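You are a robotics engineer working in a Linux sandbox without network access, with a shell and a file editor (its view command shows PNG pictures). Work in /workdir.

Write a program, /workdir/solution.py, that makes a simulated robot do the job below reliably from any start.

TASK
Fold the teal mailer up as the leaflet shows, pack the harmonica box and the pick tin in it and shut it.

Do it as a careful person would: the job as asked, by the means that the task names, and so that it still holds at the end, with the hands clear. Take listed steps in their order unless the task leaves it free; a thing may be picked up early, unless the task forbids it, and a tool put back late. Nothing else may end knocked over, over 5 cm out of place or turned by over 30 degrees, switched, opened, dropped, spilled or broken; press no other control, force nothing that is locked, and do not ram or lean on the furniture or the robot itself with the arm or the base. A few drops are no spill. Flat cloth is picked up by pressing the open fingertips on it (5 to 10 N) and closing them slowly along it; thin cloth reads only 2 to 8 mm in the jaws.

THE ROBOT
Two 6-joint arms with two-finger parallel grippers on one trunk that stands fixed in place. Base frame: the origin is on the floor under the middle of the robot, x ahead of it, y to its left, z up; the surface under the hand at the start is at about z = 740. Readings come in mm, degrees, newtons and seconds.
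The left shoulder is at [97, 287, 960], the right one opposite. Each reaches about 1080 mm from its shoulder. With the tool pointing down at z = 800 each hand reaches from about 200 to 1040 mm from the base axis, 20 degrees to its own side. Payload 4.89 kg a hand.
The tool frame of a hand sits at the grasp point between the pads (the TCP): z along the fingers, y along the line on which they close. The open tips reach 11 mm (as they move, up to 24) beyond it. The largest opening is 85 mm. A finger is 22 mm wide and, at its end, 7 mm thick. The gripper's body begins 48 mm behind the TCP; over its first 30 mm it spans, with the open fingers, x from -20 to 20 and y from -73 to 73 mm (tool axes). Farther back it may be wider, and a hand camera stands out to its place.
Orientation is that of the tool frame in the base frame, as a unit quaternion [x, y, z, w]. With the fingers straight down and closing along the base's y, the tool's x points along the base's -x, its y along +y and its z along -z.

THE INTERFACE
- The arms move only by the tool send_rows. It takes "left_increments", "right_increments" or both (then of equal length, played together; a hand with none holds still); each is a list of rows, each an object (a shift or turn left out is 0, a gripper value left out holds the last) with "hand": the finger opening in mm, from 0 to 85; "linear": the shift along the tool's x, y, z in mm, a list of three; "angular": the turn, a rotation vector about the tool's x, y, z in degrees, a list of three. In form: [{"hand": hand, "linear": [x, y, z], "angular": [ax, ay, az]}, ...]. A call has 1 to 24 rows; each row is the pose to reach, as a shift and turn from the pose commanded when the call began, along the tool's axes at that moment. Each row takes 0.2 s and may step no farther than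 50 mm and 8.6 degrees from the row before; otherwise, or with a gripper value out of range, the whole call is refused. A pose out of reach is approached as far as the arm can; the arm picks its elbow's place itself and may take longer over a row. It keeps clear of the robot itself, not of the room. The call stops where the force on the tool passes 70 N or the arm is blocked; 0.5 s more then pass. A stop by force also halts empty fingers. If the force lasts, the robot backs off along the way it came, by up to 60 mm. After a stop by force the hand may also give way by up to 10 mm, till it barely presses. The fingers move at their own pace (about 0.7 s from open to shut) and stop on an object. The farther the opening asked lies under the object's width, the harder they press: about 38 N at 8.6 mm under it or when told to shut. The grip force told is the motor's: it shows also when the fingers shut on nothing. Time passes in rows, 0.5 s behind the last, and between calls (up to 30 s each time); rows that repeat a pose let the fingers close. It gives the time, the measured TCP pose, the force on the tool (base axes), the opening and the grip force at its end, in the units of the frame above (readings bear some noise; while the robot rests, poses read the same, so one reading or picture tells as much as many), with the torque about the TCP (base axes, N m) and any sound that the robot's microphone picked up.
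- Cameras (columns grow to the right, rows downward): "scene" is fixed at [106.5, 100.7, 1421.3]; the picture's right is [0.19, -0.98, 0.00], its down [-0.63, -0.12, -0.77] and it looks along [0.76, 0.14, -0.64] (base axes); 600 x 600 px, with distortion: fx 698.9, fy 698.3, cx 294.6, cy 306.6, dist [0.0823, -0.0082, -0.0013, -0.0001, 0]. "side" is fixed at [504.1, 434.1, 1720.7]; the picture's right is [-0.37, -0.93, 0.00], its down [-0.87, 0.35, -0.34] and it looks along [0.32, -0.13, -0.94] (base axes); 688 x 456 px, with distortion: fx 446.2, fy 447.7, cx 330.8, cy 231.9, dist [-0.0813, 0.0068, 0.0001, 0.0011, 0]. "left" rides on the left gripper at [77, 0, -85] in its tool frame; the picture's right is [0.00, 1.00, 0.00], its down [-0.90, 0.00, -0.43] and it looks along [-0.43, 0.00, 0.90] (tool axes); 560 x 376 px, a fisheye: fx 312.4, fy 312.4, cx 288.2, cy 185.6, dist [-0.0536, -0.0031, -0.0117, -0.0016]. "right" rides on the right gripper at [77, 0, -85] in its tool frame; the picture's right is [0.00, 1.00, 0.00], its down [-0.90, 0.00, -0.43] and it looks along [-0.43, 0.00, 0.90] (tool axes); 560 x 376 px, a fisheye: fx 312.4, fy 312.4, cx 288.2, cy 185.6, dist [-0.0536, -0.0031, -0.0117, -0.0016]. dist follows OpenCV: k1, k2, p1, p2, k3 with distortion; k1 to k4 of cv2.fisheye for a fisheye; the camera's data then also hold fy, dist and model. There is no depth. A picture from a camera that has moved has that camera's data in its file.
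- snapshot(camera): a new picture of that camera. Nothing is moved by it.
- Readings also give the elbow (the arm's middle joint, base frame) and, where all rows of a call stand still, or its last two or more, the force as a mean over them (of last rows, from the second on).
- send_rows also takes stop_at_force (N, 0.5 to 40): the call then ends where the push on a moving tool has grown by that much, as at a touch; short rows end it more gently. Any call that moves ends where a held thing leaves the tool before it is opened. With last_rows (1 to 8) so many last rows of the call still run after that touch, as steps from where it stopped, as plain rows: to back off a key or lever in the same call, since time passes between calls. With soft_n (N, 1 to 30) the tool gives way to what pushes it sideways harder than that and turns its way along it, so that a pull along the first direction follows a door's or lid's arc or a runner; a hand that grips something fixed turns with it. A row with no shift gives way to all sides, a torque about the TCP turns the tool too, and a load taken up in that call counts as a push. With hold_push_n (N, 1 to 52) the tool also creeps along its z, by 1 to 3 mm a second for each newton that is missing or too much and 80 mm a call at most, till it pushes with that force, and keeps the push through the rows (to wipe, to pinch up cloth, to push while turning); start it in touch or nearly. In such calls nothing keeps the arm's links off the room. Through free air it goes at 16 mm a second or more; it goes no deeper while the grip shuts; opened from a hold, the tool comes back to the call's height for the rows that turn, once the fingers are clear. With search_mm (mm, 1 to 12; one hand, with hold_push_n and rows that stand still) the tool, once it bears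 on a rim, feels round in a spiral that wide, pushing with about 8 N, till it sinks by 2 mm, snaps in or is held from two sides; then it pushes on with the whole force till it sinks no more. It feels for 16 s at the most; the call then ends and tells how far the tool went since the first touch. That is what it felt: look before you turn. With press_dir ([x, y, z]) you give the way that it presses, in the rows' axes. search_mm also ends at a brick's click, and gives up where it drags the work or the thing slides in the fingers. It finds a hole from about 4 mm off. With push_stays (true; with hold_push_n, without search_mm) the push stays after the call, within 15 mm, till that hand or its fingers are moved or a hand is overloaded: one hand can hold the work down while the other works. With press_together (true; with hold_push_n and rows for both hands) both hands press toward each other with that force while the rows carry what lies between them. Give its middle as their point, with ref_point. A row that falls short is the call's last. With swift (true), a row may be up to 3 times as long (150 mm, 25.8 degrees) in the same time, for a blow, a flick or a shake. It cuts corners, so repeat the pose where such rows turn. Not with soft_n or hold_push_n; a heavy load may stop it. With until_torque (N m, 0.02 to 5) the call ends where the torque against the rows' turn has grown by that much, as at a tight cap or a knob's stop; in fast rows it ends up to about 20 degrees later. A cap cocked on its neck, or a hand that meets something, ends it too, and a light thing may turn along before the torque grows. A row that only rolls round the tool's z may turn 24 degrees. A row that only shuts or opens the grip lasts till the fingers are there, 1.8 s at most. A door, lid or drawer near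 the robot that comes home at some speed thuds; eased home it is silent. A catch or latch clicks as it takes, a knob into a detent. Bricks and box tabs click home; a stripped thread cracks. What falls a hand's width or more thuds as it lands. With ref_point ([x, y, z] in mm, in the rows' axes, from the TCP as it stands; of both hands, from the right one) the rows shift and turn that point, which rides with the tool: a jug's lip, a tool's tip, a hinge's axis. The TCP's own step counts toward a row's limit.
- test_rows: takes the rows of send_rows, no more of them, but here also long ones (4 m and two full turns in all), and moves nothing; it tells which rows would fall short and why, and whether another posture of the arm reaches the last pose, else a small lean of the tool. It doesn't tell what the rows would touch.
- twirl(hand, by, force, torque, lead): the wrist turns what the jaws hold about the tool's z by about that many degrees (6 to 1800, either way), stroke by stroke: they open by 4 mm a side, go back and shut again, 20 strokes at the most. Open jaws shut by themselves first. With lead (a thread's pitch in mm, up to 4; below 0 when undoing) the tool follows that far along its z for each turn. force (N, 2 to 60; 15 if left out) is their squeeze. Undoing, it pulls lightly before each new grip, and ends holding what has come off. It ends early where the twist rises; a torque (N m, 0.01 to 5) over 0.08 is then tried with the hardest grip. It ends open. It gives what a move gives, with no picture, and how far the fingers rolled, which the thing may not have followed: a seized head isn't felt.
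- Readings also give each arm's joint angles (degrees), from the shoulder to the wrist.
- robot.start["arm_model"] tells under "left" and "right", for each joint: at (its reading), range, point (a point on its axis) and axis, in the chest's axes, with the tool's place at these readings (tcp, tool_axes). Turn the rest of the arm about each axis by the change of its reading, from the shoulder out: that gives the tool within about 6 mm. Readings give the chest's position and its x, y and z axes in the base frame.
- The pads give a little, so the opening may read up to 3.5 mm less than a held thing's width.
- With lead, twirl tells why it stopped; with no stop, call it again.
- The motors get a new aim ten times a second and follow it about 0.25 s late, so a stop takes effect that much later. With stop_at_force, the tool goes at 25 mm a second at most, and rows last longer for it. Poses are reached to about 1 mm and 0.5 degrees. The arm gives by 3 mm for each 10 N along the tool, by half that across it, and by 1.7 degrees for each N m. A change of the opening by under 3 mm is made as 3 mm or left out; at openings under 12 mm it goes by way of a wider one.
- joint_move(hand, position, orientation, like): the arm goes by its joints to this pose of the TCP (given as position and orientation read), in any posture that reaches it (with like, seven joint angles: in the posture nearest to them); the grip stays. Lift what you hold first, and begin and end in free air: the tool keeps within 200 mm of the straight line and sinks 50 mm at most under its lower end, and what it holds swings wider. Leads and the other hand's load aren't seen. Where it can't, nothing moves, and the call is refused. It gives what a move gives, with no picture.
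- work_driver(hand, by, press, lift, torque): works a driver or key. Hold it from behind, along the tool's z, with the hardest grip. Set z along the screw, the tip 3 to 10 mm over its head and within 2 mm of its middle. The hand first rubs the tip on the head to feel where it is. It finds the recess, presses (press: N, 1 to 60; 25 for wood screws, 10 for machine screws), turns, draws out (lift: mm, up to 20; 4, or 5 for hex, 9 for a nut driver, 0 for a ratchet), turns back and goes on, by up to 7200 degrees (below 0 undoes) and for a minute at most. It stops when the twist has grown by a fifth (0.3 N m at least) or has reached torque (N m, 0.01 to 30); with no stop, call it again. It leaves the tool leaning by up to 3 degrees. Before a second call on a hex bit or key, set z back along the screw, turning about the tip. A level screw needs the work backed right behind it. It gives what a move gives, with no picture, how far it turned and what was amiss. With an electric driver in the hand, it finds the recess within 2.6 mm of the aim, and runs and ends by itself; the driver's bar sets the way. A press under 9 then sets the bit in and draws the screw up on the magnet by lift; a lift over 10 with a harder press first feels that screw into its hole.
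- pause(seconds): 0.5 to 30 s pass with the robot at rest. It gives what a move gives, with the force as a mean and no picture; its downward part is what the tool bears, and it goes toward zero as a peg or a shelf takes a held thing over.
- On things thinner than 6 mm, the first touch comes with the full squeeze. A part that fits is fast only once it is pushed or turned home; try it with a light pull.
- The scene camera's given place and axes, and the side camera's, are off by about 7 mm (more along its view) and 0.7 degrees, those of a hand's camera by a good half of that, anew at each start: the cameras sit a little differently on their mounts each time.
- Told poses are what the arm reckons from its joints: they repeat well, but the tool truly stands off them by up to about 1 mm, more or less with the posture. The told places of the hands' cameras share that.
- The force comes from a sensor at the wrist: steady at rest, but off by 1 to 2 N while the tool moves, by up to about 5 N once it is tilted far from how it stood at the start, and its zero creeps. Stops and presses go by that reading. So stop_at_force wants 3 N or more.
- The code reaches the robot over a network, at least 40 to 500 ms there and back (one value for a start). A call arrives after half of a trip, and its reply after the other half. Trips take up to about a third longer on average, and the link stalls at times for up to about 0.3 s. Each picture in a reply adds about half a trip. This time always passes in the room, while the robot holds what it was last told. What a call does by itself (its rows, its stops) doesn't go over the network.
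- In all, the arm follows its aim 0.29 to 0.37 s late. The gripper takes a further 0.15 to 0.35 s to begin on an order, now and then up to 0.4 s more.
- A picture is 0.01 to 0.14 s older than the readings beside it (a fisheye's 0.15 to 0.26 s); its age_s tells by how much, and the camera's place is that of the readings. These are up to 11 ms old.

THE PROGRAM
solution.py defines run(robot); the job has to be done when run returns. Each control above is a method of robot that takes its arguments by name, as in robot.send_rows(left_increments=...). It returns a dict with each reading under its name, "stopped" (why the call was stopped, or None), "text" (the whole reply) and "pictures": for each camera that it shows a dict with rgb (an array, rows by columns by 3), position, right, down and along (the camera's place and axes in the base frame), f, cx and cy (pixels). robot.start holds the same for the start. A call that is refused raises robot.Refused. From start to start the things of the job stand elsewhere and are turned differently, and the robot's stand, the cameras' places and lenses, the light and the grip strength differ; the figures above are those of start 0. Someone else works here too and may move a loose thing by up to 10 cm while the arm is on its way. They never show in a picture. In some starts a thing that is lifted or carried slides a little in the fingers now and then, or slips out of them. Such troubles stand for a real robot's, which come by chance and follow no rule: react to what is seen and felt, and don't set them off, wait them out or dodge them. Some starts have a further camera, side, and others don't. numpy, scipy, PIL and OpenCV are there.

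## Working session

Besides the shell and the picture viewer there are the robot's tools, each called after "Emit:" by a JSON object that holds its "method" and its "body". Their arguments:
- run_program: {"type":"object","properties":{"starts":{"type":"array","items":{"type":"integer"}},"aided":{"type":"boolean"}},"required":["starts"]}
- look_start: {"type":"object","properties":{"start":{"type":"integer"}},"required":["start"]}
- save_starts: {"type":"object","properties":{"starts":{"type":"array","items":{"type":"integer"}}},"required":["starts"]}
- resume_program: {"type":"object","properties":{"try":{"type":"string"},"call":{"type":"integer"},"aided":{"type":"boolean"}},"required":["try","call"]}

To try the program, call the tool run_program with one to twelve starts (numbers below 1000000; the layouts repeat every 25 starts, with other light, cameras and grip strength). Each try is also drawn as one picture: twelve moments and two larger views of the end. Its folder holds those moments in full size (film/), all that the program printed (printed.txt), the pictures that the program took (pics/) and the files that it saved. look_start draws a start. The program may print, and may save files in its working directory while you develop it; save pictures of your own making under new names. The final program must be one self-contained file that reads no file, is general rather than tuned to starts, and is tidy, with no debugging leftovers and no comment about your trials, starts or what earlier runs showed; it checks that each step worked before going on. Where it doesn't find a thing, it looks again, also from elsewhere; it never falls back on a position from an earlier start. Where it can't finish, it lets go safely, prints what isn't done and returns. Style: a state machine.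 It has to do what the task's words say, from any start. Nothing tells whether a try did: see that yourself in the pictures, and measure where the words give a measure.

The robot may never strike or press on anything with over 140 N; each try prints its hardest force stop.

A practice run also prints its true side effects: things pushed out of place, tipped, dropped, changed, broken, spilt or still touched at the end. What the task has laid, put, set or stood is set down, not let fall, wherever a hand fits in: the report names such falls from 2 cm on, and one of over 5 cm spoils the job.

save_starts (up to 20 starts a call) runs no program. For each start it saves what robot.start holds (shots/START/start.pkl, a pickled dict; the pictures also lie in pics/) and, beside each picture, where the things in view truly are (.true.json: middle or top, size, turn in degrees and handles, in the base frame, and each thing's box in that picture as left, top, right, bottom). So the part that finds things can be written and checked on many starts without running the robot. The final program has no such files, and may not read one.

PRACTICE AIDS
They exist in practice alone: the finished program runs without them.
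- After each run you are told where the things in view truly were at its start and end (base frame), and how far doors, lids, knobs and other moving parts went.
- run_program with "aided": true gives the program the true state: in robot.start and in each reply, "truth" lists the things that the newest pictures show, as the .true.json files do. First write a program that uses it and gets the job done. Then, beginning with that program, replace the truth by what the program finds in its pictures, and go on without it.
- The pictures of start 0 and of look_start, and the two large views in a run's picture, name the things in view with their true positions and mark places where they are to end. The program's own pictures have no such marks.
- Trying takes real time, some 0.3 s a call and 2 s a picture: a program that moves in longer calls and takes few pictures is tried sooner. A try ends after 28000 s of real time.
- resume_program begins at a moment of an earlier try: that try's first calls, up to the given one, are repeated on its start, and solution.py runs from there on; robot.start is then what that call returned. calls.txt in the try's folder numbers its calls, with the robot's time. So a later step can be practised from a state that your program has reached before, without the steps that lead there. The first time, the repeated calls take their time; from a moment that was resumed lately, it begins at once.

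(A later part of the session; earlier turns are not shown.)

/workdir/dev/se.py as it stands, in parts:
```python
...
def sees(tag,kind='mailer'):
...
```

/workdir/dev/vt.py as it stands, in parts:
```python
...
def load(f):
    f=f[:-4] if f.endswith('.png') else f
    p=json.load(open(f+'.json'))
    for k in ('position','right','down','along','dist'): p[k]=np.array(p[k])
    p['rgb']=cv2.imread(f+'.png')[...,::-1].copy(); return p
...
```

```bash
cd /workdir && cat src/a_geometry.py src/b_things.py src/c_vision.py
```

```text
import math

import cv2
import numpy as np
from scipy.spatial.transform import Rotation

# ---------------------------------------------------------------- geometry
# Lengths are in mm, angles in degrees; a pose is a 4 x 4 matrix.

X, Y, Z = np.eye(3)
ORIGIN = np.zeros(3)
TABLE_Z = 740.0
TABLE_YAW = -135.0


def vec(*values):
    return np.array(values, float)


def unit(v):
    return np.asarray(v, float) / np.linalg.norm(v)


def cos_sin(angle):
    return math.cos(math.radians(angle)), math.sin(math.radians(angle))


def wrap(angle, period=360):
    return (angle + period / 2) % period - period / 2


def steps(start, end, size):
    """Evenly spaced values after start, up to and including end."""
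    return list(np.linspace(start, end, max(1, math.ceil(abs(end - start) / size)) + 1)[1:])


def rotation(turn):
    return cv2.Rodrigues(np.radians(np.asarray(turn, float)))[0]


def turn_of(pose):
    return np.degrees(Rotation.from_matrix(pose[:3, :3]).as_rotvec())


def yaw_of(pose):
    return math.degrees(math.atan2(pose[1, 0], pose[0, 0]))


def frame(axes, point):
    pose = np.eye(4)
    pose[:3, :3], pose[:3, 3] = axes, point
    return pose


def shift(*point):
    return frame(np.eye(3), point)


def about(point, axis, angle):
    axes = rotation(unit(axis) * angle)
    return frame(axes, point - axes @ point)


def planar(x, y, yaw, z=0.0):
    return frame(rotation(Z * yaw), (x, y, z))


def inverse(pose):
    return frame(pose[:3, :3].T, -pose[:3, :3].T @ pose[:3, 3])


def apply(pose, points):
    return np.asarray(points, float) @ pose[:3, :3].T + pose[:3, 3]


def blend(a, b, part):
    axes = a[:3, :3] @ rotation(part * turn_of(inverse(a) @ b))
    return frame(axes, a[:3, 3] * (1 - part) + b[:3, 3] * part)


def distance(a, b):
    return float(np.linalg.norm(a[:3, 3] - b[:3, 3]))


# ---------------------------------------------------------------- the things
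# The mailer's frame sits under the middle of its floor: y runs toward the lid and x to the
# right. A side is +1 (right) or -1 (left). A fold's angle is 0 where the card is flat.

CARD = 3.0
HALF_LENGTH, HALF_WIDTH = 83.1, 45.5
EAR_X, WING_X, LID_Y, TUCK_Y = 80.0, 71.4, 106.4, 194.0
SIDE_NAME = {1: "right", -1: "left"}


def rectangle(x0, x1, y0, y1):
    return [(x0, y0), (x1, y0), (x1, y1), (x0, y1)]


def mailer_panels():
    """Each panel's parent, a point on its crease, the crease's axis and its flat outline."""
    tuck = [(66.8, TUCK_Y), (66.8, 231), (60.5, 244), (48, 249.3)]
    ear = [(EAR_X, 48), (116, 48), (120.6, 54), (120.6, 88.7), (97, 102.7), (EAR_X, 104.4)]
    wing = [(WING_X, 108.7), (87, 113.7), (97, 118.5), (109, 129), (118, 140),
            (123, 149), (123, 169.2), (WING_X, 187.7)]
    panels = {
        "floor": (None, None, None, rectangle(-HALF_LENGTH, HALF_LENGTH, -HALF_WIDTH, HALF_WIDTH)),
        "front": ("floor", (0, -HALF_WIDTH), -X, rectangle(-EAR_X, EAR_X, -105.5, -HALF_WIDTH)),
        "back": ("floor", (0, HALF_WIDTH), X, rectangle(-EAR_X, EAR_X, HALF_WIDTH, LID_Y)),
        "lid": ("back", (0, LID_Y), X, rectangle(-WING_X, WING_X, LID_Y, TUCK_Y)),
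        "tuck": ("lid", (0, TUCK_Y), X, tuck + [(-x, y) for x, y in tuck[::-1]]),
    }
    for side, name in SIDE_NAME.items():
        for part, parent, outline in (
                ("front ear", "front", [(x, -y) for x, y in ear]),
                ("back ear", "back", ear),
                ("wing", "lid", wing),
                ("outer", "floor", rectangle(HALF_LENGTH, 144.3, -46.5, 46.5)),
                ("top", name + " outer", rectangle(144.3, 151.1, -42.5, 42.5)),
                ("inner", name + " top", [(151.1, -42.5), (209.7, -39.5), (209.7, 39.5), (151.1, 42.5)])):
            outline = [(side * x, y) for x, y in outline]
            panels[f"{name} {part}"] = (parent, (outline[0][0], 0), -side * Y, outline)
    return panels


PANELS = mailer_panels()
# A side flap has three creases. Once rolled over, it is either locked or springs back curled.
FLAP = {side: (name + " outer", name + " top", name + " inner") for side, name in SIDE_NAME.items()}
LOCKED = (90.0, 84.0, 96.0)
ROLLED_SHAPES = [LOCKED] + [(outer, 54, inner) for outer in (50, 70) for inner in (15, 38, 62)]


def crease(panel, angle):
    """The motion of a panel against its parent when it is folded by the angle."""
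    _, point, axis, _ = PANELS[panel]
    return about(vec(*point, CARD / 2), axis, angle)


def ring(outline, z, spacing):
    """Points along a closed outline, and the same points moved a little along it."""
    points, ahead = [], []
    for a, b in zip(outline, outline[1:] + outline[:1]):
        a, b = vec(*a, z), vec(*b, z)
        count = max(1, round(np.linalg.norm(b - a) / spacing))
        points += [a + (b - a) * (k + 0.5) / count for k in range(count)]
        ahead += [point + unit(b - a) for point in points[-count:]]
    return np.array([points, ahead])


class Thing:
    """A coloured thing on the table, with what is believed of its place in `state`."""

    def __init__(self, name, colour):
        self.name, self.colour = name, colour
        self.state = {"x": 0.0, "y": 0.0, "yaw": 0.0}

    def pose(self, state=None):
        state = state or self.state
        return planar(state["x"], state["y"], state["yaw"], TABLE_Z + state.get("z", 0.0))

    def put(self, pose):
        self.state.update(x=pose[0, 3], y=pose[1, 3], yaw=yaw_of(pose))


class Mailer(Thing):
    """The card as a tree of panels; the state also holds the angle of each fold.

    The floor's angle tells how far the mailer has tipped over onto its back wall.
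    """

    period = 360

    def __init__(self):
        super().__init__("mailer", "teal")
        self.state.update(dict.fromkeys(PANELS, 0.0))
        self.faces = {(panel, z): (np.array([(x, y, z) for x, y in data[3]]), ring(data[3], z, 5))
                      for panel, data in PANELS.items() for z in (0.0, CARD)}

    def frames(self, state):
        frames = {"floor": self.pose(state) @ crease("back", -state["floor"])}
        for panel, (parent, *_) in PANELS.items():
            if parent:
                frames[panel] = frames[parent] @ crease(panel, state[panel])
        return frames

    def parts(self, frames, eye):
        """The faces turned to the eye: each one's frame name, corners and outline points."""
        for panel, pose in frames.items():
            upper = (eye - pose[:3, 3]) @ pose[:3, 2] > CARD / 2
            yield (panel, *self.faces[panel, CARD if upper else 0.0])


class Item(Thing):
    """A small block. Of one with dull sides, only the top counts as coloured."""

    period = 180

    def __init__(self, name, colour, size, corner, bright_sides):
        super().__init__(name, colour)
        self.length, self.width, self.height = size
        x, y = self.length / 2, self.width / 2
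        half = [(x, corner - y), (x, y - corner), (x - corner, y), (corner - x, y)]
        outline = half + [(-a, -b) for a, b in half]
        levels = (0.0, self.height) if bright_sides else (self.height,)
        self.corners = np.array([(a, b, z) for a, b in outline for z in levels])
        self.outline = np.concatenate([ring(outline, z, 3) for z in levels], axis=1)

    def frames(self, state):
        return {"body": self.pose(state)}

    def parts(self, frames, eye):
        yield "body", self.corners, self.outline


# ---------------------------------------------------------------- vision

CAMERAS = ("scene", "left", "right")
MOUNT_SPREAD = {"scene": (10, 1.0), "left": (5, 0.5), "right": (5, 0.5)}
PLACE_SPREAD = {"x": 10.0, "y": 10.0, "yaw": 5.0}
ITEM_HUES = {"yellow": (6, 30), "red": (-55, -14)}


def sample(image, pixels):
    """Bilinear samples of an image at a table of pixel places; 0 outside it."""
    pixels = pixels.astype(np.float32)
    return cv2.remap(image, pixels[..., 0], pixels[..., 1], cv2.INTER_LINEAR)


class View:
    """A picture with its lens, and its colours sorted against the colour of the wood."""

    def __init__(self, camera, picture, mounts):
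        self.camera, self.lens, self.mounts = camera, picture, mounts
        self.told = frame(np.column_stack([picture[k] for k in ("right", "down", "along")]),
                          picture["position"])
        self.rgb = cv2.GaussianBlur(np.asarray(picture["rgb"], np.float32), (0, 0), 0.7) + 1
        hue, saturation, value = cv2.split(cv2.cvtColor(self.rgb / 256, cv2.COLOR_RGB2HSV))
        red, green, blue = cv2.split(self.rgb)
        warm = (hue > 15) & (hue < 50) & (saturation > 0.15) & (value > 0.1)
        warm = warm if warm.any() else value > 0
        tint = wrap(hue - np.median(hue[warm]))
        lit = (saturation > 0.14) & (value > 0.25 * np.median(value[warm]))
        self.masks = {colour: lit & (tint > low) & (tint < high)
                      for colour, (low, high) in ITEM_HUES.items()}
        self.masks["teal"] = (hue > 135) & (hue < 190) & (saturation > 0.25) & (value > 0.05)
        self.wood = (lit & (tint > -14) & (tint < 6) & (saturation > 0.5 * np.median(saturation[warm]))
                     & (value > 0.35 * np.median(value[warm])))
        # These measures are 0 on wood, lit or shaded, and rise with the colour's share of a pixel.
        ratio = np.median((green - blue)[warm]) / max(np.median((red - green)[warm]), 1.0)
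        yellow = green - blue - ratio * (red - green)
        self.measures = {"teal": green - np.median((green / red)[warm]) * red,
                         "yellow": yellow, "red": -yellow}

    def pose(self, mounts=None):
        error = [(mounts or self.mounts)[self.camera, k] for k in range(6)]
        return self.told @ frame(rotation(error[3:]), error[:3])

    def project(self, points, mounts=None):
        x, y, z = np.moveaxis(apply(inverse(self.pose(mounts)), points), -1, 0)
        lens, k = self.lens, self.lens.get("dist", np.zeros(5))
        if lens.get("model") == "fisheye":
            radius = np.hypot(x, y) + 1e-9
            off_axis = np.arctan2(radius, z)
            seen, t = off_axis < 1.05, np.minimum(off_axis, 1.2)
            scale = t * (1 + t**2 * (k[0] + t**2 * (k[1] + t**2 * (k[2] + t**2 * k[3])))) / radius
            u, v = x * scale, y * scale
        else:
            a, b = np.clip(x / np.maximum(z, 1), -1, 1), np.clip(y / np.maximum(z, 1), -1, 1)
            r2 = a * a + b * b
            seen, scale = r2 < 1, 1 + r2 * (k[0] + r2 * (k[1] + r2 * k[4]))
            u = a * scale + 2 * k[2] * a * b + k[3] * (r2 + 2 * a * a)
            v = b * scale + 2 * k[3] * a * b + k[2] * (r2 + 2 * b * b)
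        push = np.where(seen, 1.0, 1.5)
        return np.stack([lens["f"] * u * push + lens["cx"],
                         lens.get("fy", lens["f"]) * v * push + lens["cy"]], -1)

    def ground(self, colour):
        """What shows where a thing of this colour is not, as opposed to what may hide it."""
        return self.wood if colour == "teal" else self.wood | self.masks["teal"]

    def evidence(self, colour):
        return self.masks[colour].astype(np.float32) - self.ground(colour)

    def silhouette(self, thing, state):
        mask, frames = np.zeros(self.wood.shape, np.uint8), thing.frames(state)
        for name, corners, outline in thing.parts(frames, self.pose()[:3, 3]):
            pixels = self.project(apply(frames[name], np.vstack([corners, outline[0]])))
            cv2.fillConvexPoly(mask, cv2.convexHull(np.int32(pixels * 8)), 1, shift=3)
        return mask

    def tally(self, thing, state):
        """Pixels that bear the state out, and pixels that speak against it."""
        inside = self.silhouette(thing, state)
        own = self.masks[thing.colour]
        near = cv2.dilate(inside, np.ones((25, 25), np.uint8)) > cv2.dilate(inside, None)
        core = cv2.erode(inside, None) > 0
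        return vec((own & core).sum(), (self.ground(thing.colour) & core).sum() + (own & near).sum())

    def edges(self, thing, state, reach):
        """Points on the thing's silhouette, with the colour edge found across each of them."""
        frames, covered = thing.frames(state), self.silhouette(thing, state).astype(np.float32)
        own, ground = np.float32(self.masks[thing.colour]), np.float32(self.ground(thing.colour))
        offsets = np.arange(-reach - 4, reach + 4.1, 0.5)
        for name, _, outline in thing.parts(frames, self.pose()[:3, 3]):
            pixels, ahead = self.project(apply(frames[name], outline))
            normals = (ahead - pixels)[:, ::-1] * (1, -1)
            normals /= np.linalg.norm(normals, axis=1, keepdims=True) + 1e-9
            normals *= np.sign(((pixels - pixels.mean(0)) * normals).sum(1))[:, None]
            lines = pixels[:, None] + offsets[:, None] * normals[:, None]
            free = sample(covered, lines[:, len(offsets) // 2 + 3:][:, :7]).max(1) < 0.5
            level = sample(self.measures[thing.colour], lines)
            fall = level[:, 6:-10] - level[:, 10:-6]
            fall *= (sample(own, lines)[:, 2:-14] > 0.5) & (sample(ground, lines)[:, 16:] > 0.5)
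            best = fall.argmax(1)
            good = free & (fall.max(1) > 0.2 * np.abs(level).max(1)) & (fall.max(1) > 2)
            weight = np.where(np.abs(np.arange(fall.shape[1]) - best[:, None]) <= 3,
                              np.maximum(fall - 0.5 * fall.max(1, keepdims=True), 0), 0)[good]
            if good.any():
                found = weight @ offsets[8:-8] / weight.sum(1)
                yield name, outline[0][good], pixels[good] + found[:, None] * normals[good], normals[good]


def agreement(thing, views, state=None):
    """The share of the telling pixels that bear the state out."""
    pro, contra = sum(view.tally(thing, state or thing.state) for view in views)
    return pro / (pro + contra + 30)


def refine(thing, views, spread, reaches=(9, 5, 3), mounts=()):
    """Fit the state's entries named in spread, and the named cameras' mounts, to the edges.

    Returns the number of edge points that fit and the uncertainty left in each entry.
    """
    spread = dict(spread)
    spread.update({(camera, k): MOUNT_SPREAD[camera][k // 3] for camera in mounts for k in range(6)})
    known = {**views[0].mounts, **thing.state}
    keys, sigma = list(spread), vec(*spread.values())
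    prior = vec(*[known[key] for key in keys])
    change, centre = np.zeros(len(keys)), np.where([key in views[0].mounts for key in keys], -prior / sigma, 0)

    def values(change):
        return {**known, **dict(zip(keys, prior + change * sigma))}

    def misses(change):
        state = values(change)
        frames = thing.frames(state)
        return np.concatenate([((view.project(np.vstack([apply(frames[name], points)
                                                         for name, points, *_ in parts]), state)
                                 - targets) * normals).sum(1) for view, parts, targets, normals in matches])

    for reach in reaches:
        matches = []
        for view in views:
            parts = list(view.edges(thing, thing.state, reach))
            if parts:
                matches.append((view, parts, *(np.vstack([part[k] for part in parts]) for k in (2, 3))))
        if not matches:
            return 0, spread
        miss = misses(change)
        slope = np.column_stack([(misses(change + 0.01 * row) - miss) / 0.01 for row in np.eye(len(keys))])
        step = np.zeros(len(keys))
        for width in np.geomspace(reach, reach / 4, 5):
            weight = 0.3 / (1 + ((miss + slope @ step) / width) ** 2) ** 2
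            normal = slope.T @ (weight[:, None] * slope) + np.eye(len(keys))
            step = -np.linalg.solve(normal, slope.T @ (weight * miss) + change - centre)
        change = change + step
        for key, value in zip(keys, prior + change * sigma):
            (views[0].mounts if key in views[0].mounts else thing.state)[key] = value
    doubt = np.sqrt(np.diag(np.linalg.inv(normal))) * sigma
    return int((np.abs(miss + slope @ step) < 1.5).sum()), dict(zip(keys, doubt))


def scan(thing, views, folds, choices):
    """Set the folds to the choice of angles that the pictures favour; in doubt they stay."""
    def merit(choice):
        pro, contra = sum(view.tally(thing, {**thing.state, **choice}) for view in views)
        return pro - contra

    choices = [dict(zip(folds, np.array(choice, float, ndmin=1))) for choice in choices]
    merits = [merit(choice) for choice in choices]
    if max(merits) > merit({}) + 40:
        thing.state.update(choices[int(np.argmax(merits))])


def search(thing, views, area, yaws, height, cell):
    """Move the thing to where its silhouette best covers its colour.

    area is a pose on the table with the half sizes of the patch in which its origin may lie.
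    """
    centre, *half = area
    margin = int((270 if isinstance(thing, Mailer) else 90) / cell)
    xs, ys = (np.arange(-int(h / cell) - margin, int(h / cell) + margin + 1) * cell for h in half)
    grid = np.stack(np.broadcast_arrays(xs[None], ys[:, None], height), -1)
    maps = [sample(view.evidence(thing.colour), view.project(apply(centre, grid))) for view in views]
    origin, best = apply(inverse(centre), thing.pose()[:3, 3]), (-np.inf,)
    for yaw in yaws:
        frames, score = thing.frames({**thing.state, "yaw": yaw}), 0
        for view, evidence in zip(views, maps):
            eye = apply(inverse(centre), view.pose()[:3, 3])
            stamp = np.zeros((2 * margin + 1,) * 2, np.float32)
            for name, corners, _ in thing.parts(frames, view.pose()[:3, 3]):
                rays = apply(inverse(centre) @ frames[name], corners) - eye
                cast = eye + rays * (height - eye[2]) / np.minimum(rays[:, 2:], -1) - origin
                cv2.fillConvexPoly(stamp, cv2.convexHull(np.int32(cast[:, :2] / cell + margin + 0.5)), 1)
            score = score + cv2.matchTemplate(evidence, stamp, cv2.TM_CCORR)
        _, top, _, (column, row) = cv2.minMaxLoc(score)
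        best = max(best, (top, yaw, xs[column + margin], ys[row + margin]))
    x, y, _ = apply(centre, (*best[2:], 0))
    thing.state.update(x=x, y=y, yaw=best[1])


def find_table_edge(views):
    """The near edge is the step in brightness that all views put on one line of the table's plane.

    Returns a frame on that edge, with y into the table, and how far it stands out from other lines.
    """
    along, across = np.arange(-1100.0, -300.0, 4), np.arange(0.0, 400.0)
    grid = np.stack(np.broadcast_arrays(along[None] + 700, across[:, None], 0), -1)
    poses = [planar(0, 0, TABLE_YAW, TABLE_Z) @ planar(-700, 0, turn) for turn in range(-4, 5)]
    scores = np.zeros((len(poses), len(across) - 10))
    for view in views:
        light = np.log(view.rgb[..., 1])
        for pose, score in zip(poses, scores):
            pixels = view.project(apply(pose, grid))
            level, wood = sample(light, pixels), sample(view.wood.astype(np.float32), pixels)
            teal = sample(view.masks["teal"].astype(np.float32), pixels)
            usable = (wood[10:] > 0.9) & (level[:-10] > 0) & (teal[:-10] + teal[5:-5] == 0)
            step = np.clip(level[7:-3] - level[3:-7], -0.25, 0.25) * usable
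            strength = np.abs(step.reshape(len(step), -1, 10).sum(2)).sum(1) / (usable.sum(1) + 20)
            score += np.log(strength + 0.02) / len(views)
    turn, row = np.unravel_index(scores.argmax(), scores.shape)
    rivals = scores[turn][np.abs(np.arange(scores.shape[1]) - row) > 25]
    return poses[turn] @ shift(700, across[row + 5], 0), scores.max() - rivals.max()
```

```bash
cd /workdir && cat dev/build.py dev/shim.py dev/ed.py dev/lg.py; python3 dev/lg.py 030_17 0:22 | cut -c1-220
```

```text
"""build.py final | dev [stop=STATE] [resume=runs/NNN_startS:CALL]"""
import sys,glob,re,base64,os
parts=[open(f).read() for f in sorted(glob.glob('/workdir/src/*.py'))]
src=''.join(parts)
def dev(args):
    job=parts[-1]; states=re.findall(r'    def (\w+)\(self\):',job[job.index('# ---- states'):])
    s=src+open('/workdir/dev/shim.py').read()+'\n_STATES=%r\n_JOB_LINE=%d\n_SHIM_LINE=%d\n'%(states,''.join(parts[:-1]).count('\n'),src.count('\n'))
    for a in args:
        k,v=a.split('=')
        if k=='stop': s+='STOP_AT=%r\n'%(v if ',' not in v else (v.split(',')[0],int(v.split(',')[1])),)
        if k=='fine': s+='FINE=%r\n'%v
        if k=='attempts': s+='ATTEMPTS=%s\n'%v
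        if k=='resume':
            d,c=v.split(':'); s+='RESUME.append((%d,%r))\n'%(int(c),base64.b64encode(open('/workdir/%s/state_%03d.pkl'%(d,int(c)),'rb').read()))
    return s
if __name__=='__main__':
    s=src if sys.argv[1]=='final' else dev(sys.argv[2:]); compile(s,'solution.py','exec'); open('/workdir/solution.py','w').write(s); print(sys.argv[1],s.count('\n'),'lines')


# ===== dev shim =====
import pickle, sys, base64, traceback, time
np.set_printoptions(precision=1, suppress=True, linewidth=200)
RESUME = []
FINE = ''
STOP_AT = None
_TN = {'floor': 'xx', 'front': 'front wall', 'back': 'back wall', 'lid': 'lid', 'tuck': 'tuck flap'}
for _s in ('left', 'right'):
    _TN.update({_s + ' front ear': _s + ' front ear', _s + ' back ear': _s + ' back ear', _s + ' wing': _s + ' lid wing',
                _s + ' outer': _s + ' outer wall', _s + ' top': _s + ' wall top', _s + ' inner': _s + ' inner wall'})
def _ab(k): return ''.join(w[0] for w in k.split()) if ' ' in k else k[0]
def _log(*a): open('log.txt', 'a').write(' '.join(str(x) for x in a) + '\n')
class _Robot:
    def __init__(s, r):
        s.r = r; s.start = r.start; s.Refused = r.Refused; s.n = 0; s.truth = {}; s.fresh = {}; s.job = None; s.see(r.start); s.pics = []
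    def see(s, r):
        t = r.get('truth')
        if isinstance(t, dict): t = t.get('things')
        if t: s.fresh = {x['name']: x for x in t}; s.truth.update(s.fresh)
        s.clock = r.get('clock')
    def where(s):
        fs = [f for f in traceback.extract_stack() if f.name in Job.__dict__ and f.name not in ('run', 'move', 'reach', 'look') and f.lineno < _SHIM_LINE and f.lineno > _JOB_LINE]
        return '>'.join('%s:%d' % (f.name, f.lineno - _JOB_LINE) for f in fs[-2:])
    def line(s, r):
        B = s.job.box; R = B[:3, :3].T; m = s.truth.get('teal mailer'); t = ''
        if m: t = 'box%s y%.0f t%s ' % (apply(inverse(B), m['centre']).round(), wrap(m['yaw'] - yaw_of(B)), m['tilt'])
        ang = ' '.join('%s=%.0f' % (_ab(k), s.fresh['teal mailer ' + n]['now']) for k, n in _TN.items() if 'teal mailer ' + n in s.fresh and abs(s.fresh['teal mailer ' + n]['now']) > 2.5)
        _log('%d t%.0f %s %sL%s R%s w%.1f/%.1f %s %s %s' % (s.n, r['clock'], s.where(), t, (R @ r['left_force']).round(), (R @ r['right_force']).round(), r['left_opening'], r['right_opening'], ang, r.get('heard') or '', (r.get('stopped') or '')[:60]))
    def call(s, name, **kw):
        r = getattr(s.r, name)(**kw); s.n += 1; s.see(r)
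        if name != 'snapshot': s.line(r)
        else: s.pics.append('%03d_%s' % (s.n, kw['camera']))
        return r
    def send_rows(s, **kw): return s.call('send_rows', **kw)
    def snapshot(s, **kw): return s.call('snapshot', **kw)
    def pause(s, **kw): return s.call('pause', **kw)
def _pack(j):
    return dict(mounts=dict(j.mounts), table=j.table, things=[dict(t.state) for t in (j.mailer, j.tin, j.harmonica)], aim=dict(j.arms.aim), holds=dict(j.arms.holds),
                rest={k: v for k, v in j.__dict__.items() if k not in ('robot', 'arms', 'mounts', 'table', 'mailer', 'tin', 'harmonica') and not callable(v)})
def _wrap_state(name):
    f = getattr(Job, name)
    def g(j):
        R = j.robot; _log('== %s side %d call %d' % (name, j.side, R.n))
        pickle.dump((name, _pack(j)), open('state_%03d.pkl' % R.n, 'wb'))
        if STOP_AT == name or STOP_AT == (name, j.side): return None
        try: return f(j)
        except Setback as e: _log('!! SETBACK', e); raise
    g.__name__ = name; setattr(Job, name, g)
def _wrap_see():
    f, fi = Job.see_mailer, Job.see_item
    def g(j, views, folds=None, *a, **k):
        R = j.robot; before = dict(j.folds); t0 = time.process_time(); ok = f(j, views, folds, *a, **k); dt = time.process_time() - t0
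        open('sees.pkl', 'ab').write(pickle.dumps((R.pics[-len(views):], 'mailer', before, folds, dict(j.folds), dict(j.mounts), dict(R.truth), R.where())))
        m = R.truth.get('teal mailer'); e = ''
        if m: e = 'err%s y%.1f' % (apply(inverse(j.box), m['centre'])[:2], wrap(m['yaw'] - j.folds['yaw']))
        _log('  see', R.where(), ok, '%.2f' % agreement(j.mailer, views), e, 'moved %.1f' % math.hypot(before['x'] - j.folds['x'], before['y'] - j.folds['y']),
             ' '.join('%s=%.0f/%s' % (_ab(k), j.folds[k], round(R.truth.get('teal mailer ' + _TN[k], {}).get('now', -999))) for g in folds or () for k in (g if isinstance(g, tuple) else (g,))), '%.1fs' % dt)
        return ok
    def gi(j, it, views, *a, **k):
        R = j.robot; before = dict(it.state); ok = fi(j, it, views, *a, **k); m = R.truth.get(it.name); e = ''
        open('sees.pkl', 'ab').write(pickle.dumps((R.pics[-len(views):], it.name, before, a, dict(it.state), dict(j.mounts), dict(R.truth), R.where())))
        if m: e = 'err%s y%.1f t%s' % (apply(inverse(it.pose()), m['centre']), wrap(m['yaw'] - it.state['yaw'], 180), m['tilt'])
        _log('  see', it.name, ok, ['%.2f' % agreement(it, [v]) for v in views], e)
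        return ok
    Job.see_mailer, Job.see_item = g, gi
def _wrap_send():
    f = Arms.send
    def g(a, rows, grip, **o):
        if o or not FINE or not any(n in a.robot.where() for n in FINE.split(',')): return f(a, rows, grip, **o)
        for k in range(0, len(rows), 1):
            t = f(a, rows[k:k + 1], grip)
            if t: return t
    Arms.send = g
def run(robot):
    _wrap_send()
    R = _Robot(robot); _wrap_see()
    for name in _STATES: _wrap_state(name)
    j = R.job = Job(R)
    if RESUME:
        R.n, (name, d) = min(((n, pickle.loads(base64.b64decode(b))) for n, b in RESUME),
                             key=lambda e: sum(distance(e[1][1]['aim'][h], j.arms.aim[h]) for h in HANDS))
        j.mounts.update(d['mounts']); j.table = d['table']; j.arms.aim = d['aim']; j.arms.holds = d['holds']; j.__dict__.update(d['rest'])
        for t, s in zip((j.mailer, j.tin, j.harmonica), d['things']): t.state = s
        j.survey = getattr(j, name)
    j.run()
    print('t=%.0f' % (R.clock or 0), ' '.join('%s=%.0f' % (_ab(k), R.truth['teal mailer ' + n]['now']) for k, n in _TN.items() if R.truth.get('teal mailer ' + n, {}).get('now') is not None))
def rep(p,a,b):
    import glob
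    p=glob.glob('/workdir/src/%s*.py'%p)[0] if len(p)==1 else p
    s=open(p).read(); assert s.count(a)==1,(a,s.count(a)); open(p,'w').write(s.replace(a,b))
def between(p,a,b,new):
    import glob
    p=glob.glob('/workdir/src/%s*.py'%p)[0] if len(p)==1 else p
    s=open(p).read(); assert s.count(a)==1,(a,s.count(a)); i=s.index(a); j=s.index(b,i+1); open(p,'w').write(s[:i]+new+s[j:])
"""lg.py RUN_START [from[:to]] [grep] : compact log; only angles that changed are shown"""
import sys,re,glob
d=glob.glob('/workdir/runs/%s_start%s'%tuple(sys.argv[1].split('_')))[0]
a,b=(sys.argv[2].split(':')+[''])[:2] if len(sys.argv)>2 else ('','')
a=int(a or 0); b=int(b or 9999); n=0; last={}; pat=sys.argv[3] if len(sys.argv)>3 else ''
for l in open(d+'/log.txt'):
    l=re.sub(r'(-?\d+)\.(?=[ \]])',r'\1',re.sub(r'\[ +','[',re.sub(' +',' ',l.rstrip()))).replace('-0 ','0 ').replace('-0]','0]')
    m=re.match(r'(\d+) t',l)
    if m:
        n=int(m.group(1))
        def f(k):
            name,v=k.group(1),int(k.group(2))
            if abs(last.get(name,0)-v)<=1: return ''
            last[name]=v; return k.group(0)
        l=re.sub(r' ([a-z]+)=(-?\d+)',f,l); l=re.sub(r'\w+:\d+>','',l)
    elif l.startswith('=='): n=int(l.split()[-1])
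    l=l.replace('>check_mailer:97','').replace('>find_mailer:90','')
    if a<=n<=b and re.search(pat,l): print(l[:200])
== survey side 1 call 0
4 t5 survey:262 box[-1 3 1] y0 t0 L[0 -1 0] R[1 0 0] w85.1/85.1
7 t10 survey:262 box[-1 3 1] y0 t0 L[0 -1 -1] R[1 -1 0] w85.1/85.1
== park_tin side 1 call 9
 see pick tin True ['0.88', '0.98'] err[0.1 -0.8 8 ] y0.9 t0
12 t18 approach:204 box[-2 -1 1] y0 t0 L[0 -1 0] R[-1 0 0] w85.1/85.1
13 t20 approach:204 box[-2 -1 1] y0 t0 L[0 -1 0] R[-1 0 1] w85.1/85.1
 see pick tin True ['0.99'] err[-0.8 0 8 ] y-0.5 t0
15 t22 pick:222 box[-2 -1 1] y0 t0 L[0 -1 0] R[0 0 1] w85.1/65.3
16 t24 pick:223 box[-2 -1 1] y0 t0 L[0 -1 0] R[0 0 1] w85.1/34.4
!! SETBACK the right hand's grip reads 34.4 mm
17 t25 let_go:189 box[-2 -1 1] y0 t0 L[0 -1 0] R[0 0 1] w85.1/34.4
18 t26 let_go:189 box[-2 -1 1] y0 t0 L[0 -1 0] R[0 0 1] w85.1/54.4
19 t28 let_go:196 box[-2 -1 1] y0 t0 L[0 -1 0] R[0 0 0] w85.1/54.4
20 t30 let_go:196 box[-2 -1 1] y0 t0 L[0 0 0] R[0 0 0] w85.1/54.4
== park_tin side 1 call 20
 see pick tin True ['0.86', '0.98'] err[-1 -0.3 8 ] y1.0 t0
```

```bash
cd /workdir && cat > tmp/t.py <<'E'
import pickle,glob,numpy as np
for d in sorted(glob.glob('runs/0[23]*_start*')):
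    try: f=open(d+'/sees.pkl','rb')
    except: continue
    L=[]
    while True:
        try: L.append(pickle.load(f))
        except EOFError: break
    out=[]
    for name in ('pick tin','harmonica box'):
        last=None
        for s in L:
            if s[1]==name and name in s[6]:
                c=np.round(s[6][name]['centre'][:2]).astype(int).tolist()
                if last is None or np.hypot(c[0]-last[0],c[1]-last[1])>3: out.append('%s@%s%s'%(name[0],s[0][-1][:3],c))
                last=c
    if out: print(d[5:],' '.join(out))
E
python3 tmp/t.py; ls runs/030_start17; cat runs/030_start17/calls.txt | sed -n 10,22p | cut -c1-200
```

```text
024_start13 p@011[571, 52]
024_start17 p@011[552, 113]
024_start2 p@011[592, 90]
024_start21 p@011[592, 83]
025_start13 p@011[571, 52] p@192[476, -79] p@207[608, 118] h@210[997, 579] h@220[836, 412] h@234[602, 124]
025_start17 p@011[552, 113]
025_start2 p@011[592, 90]
025_start21 p@011[592, 83]
030_start0 p@011[580, 46] p@152[509, -113] p@166[630, 90] h@169[992, 518] h@176[873, 379] h@190[631, 90]
030_start15 p@011[630, 80] p@155[511, -114] p@167[632, 89] h@170[1094, 499] h@177[879, 378] h@190[631, 92]
030_start17 p@011[552, 113] p@022[471, 61] p@200[440, -42] p@212[559, 160] h@215[1035, 610] h@222[805, 448] h@236[558, 161]
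030_start23 p@011[599, 133] p@158[474, -77] p@173[594, 127] h@176[1060, 539] h@183[860, 422] h@196[593, 128]
030_start29 p@011[590, 62] p@159[474, -79] p@171[595, 124] h@174[1057, 553] h@181[841, 413] h@195[596, 127]
030_start35 p@011[517, 105] p@160[475, -78] p@172[597, 121] h@175[1060, 562] h@182[847, 416] h@195[597, 122]
030_start6 p@011[625, 84] p@165[511, -115] p@177[632, 89] h@180[1078, 499] h@187[878, 377] h@200[633, 92]
030_start8 p@011[568, 87] p@167[510, -114] p@179[631, 90] h@182[1016, 604] h@189[874, 378] h@202[630, 93]
calls.txt
film
film.png
log.txt
pics
printed.txt
sees.pkl
solution.py
state_000.pkl
state_009.pkl
state_020.pkl
state_028.pkl
state_051.pkl
state_064.pkl
state_074.pkl
state_080.pkl
state_090.pkl
state_099.pkl
state_103.pkl
state_107.pkl
state_118.pkl
state_124.pkl
state_134.pkl
state_146.pkl
state_152.pkl
state_158.pkl
state_167.pkl
state_173.pkl
state_184.pkl
state_198.pkl
state_213.pkl
state_222.pkl
state_237.pkl
10 11.9 s snapshot
11 12.2 s snapshot
12 18.0 s send_rows
13 20.0 s send_rows
14 20.2 s snapshot
15 22.5 s send_rows
16 24.1 s send_rows
17 25.1 s send_rows
18 26.4 s send_rows
19 27.6 s send_rows
20 30.0 s send_rows
21 30.2 s snapshot
22 30.5 s snapshot
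```

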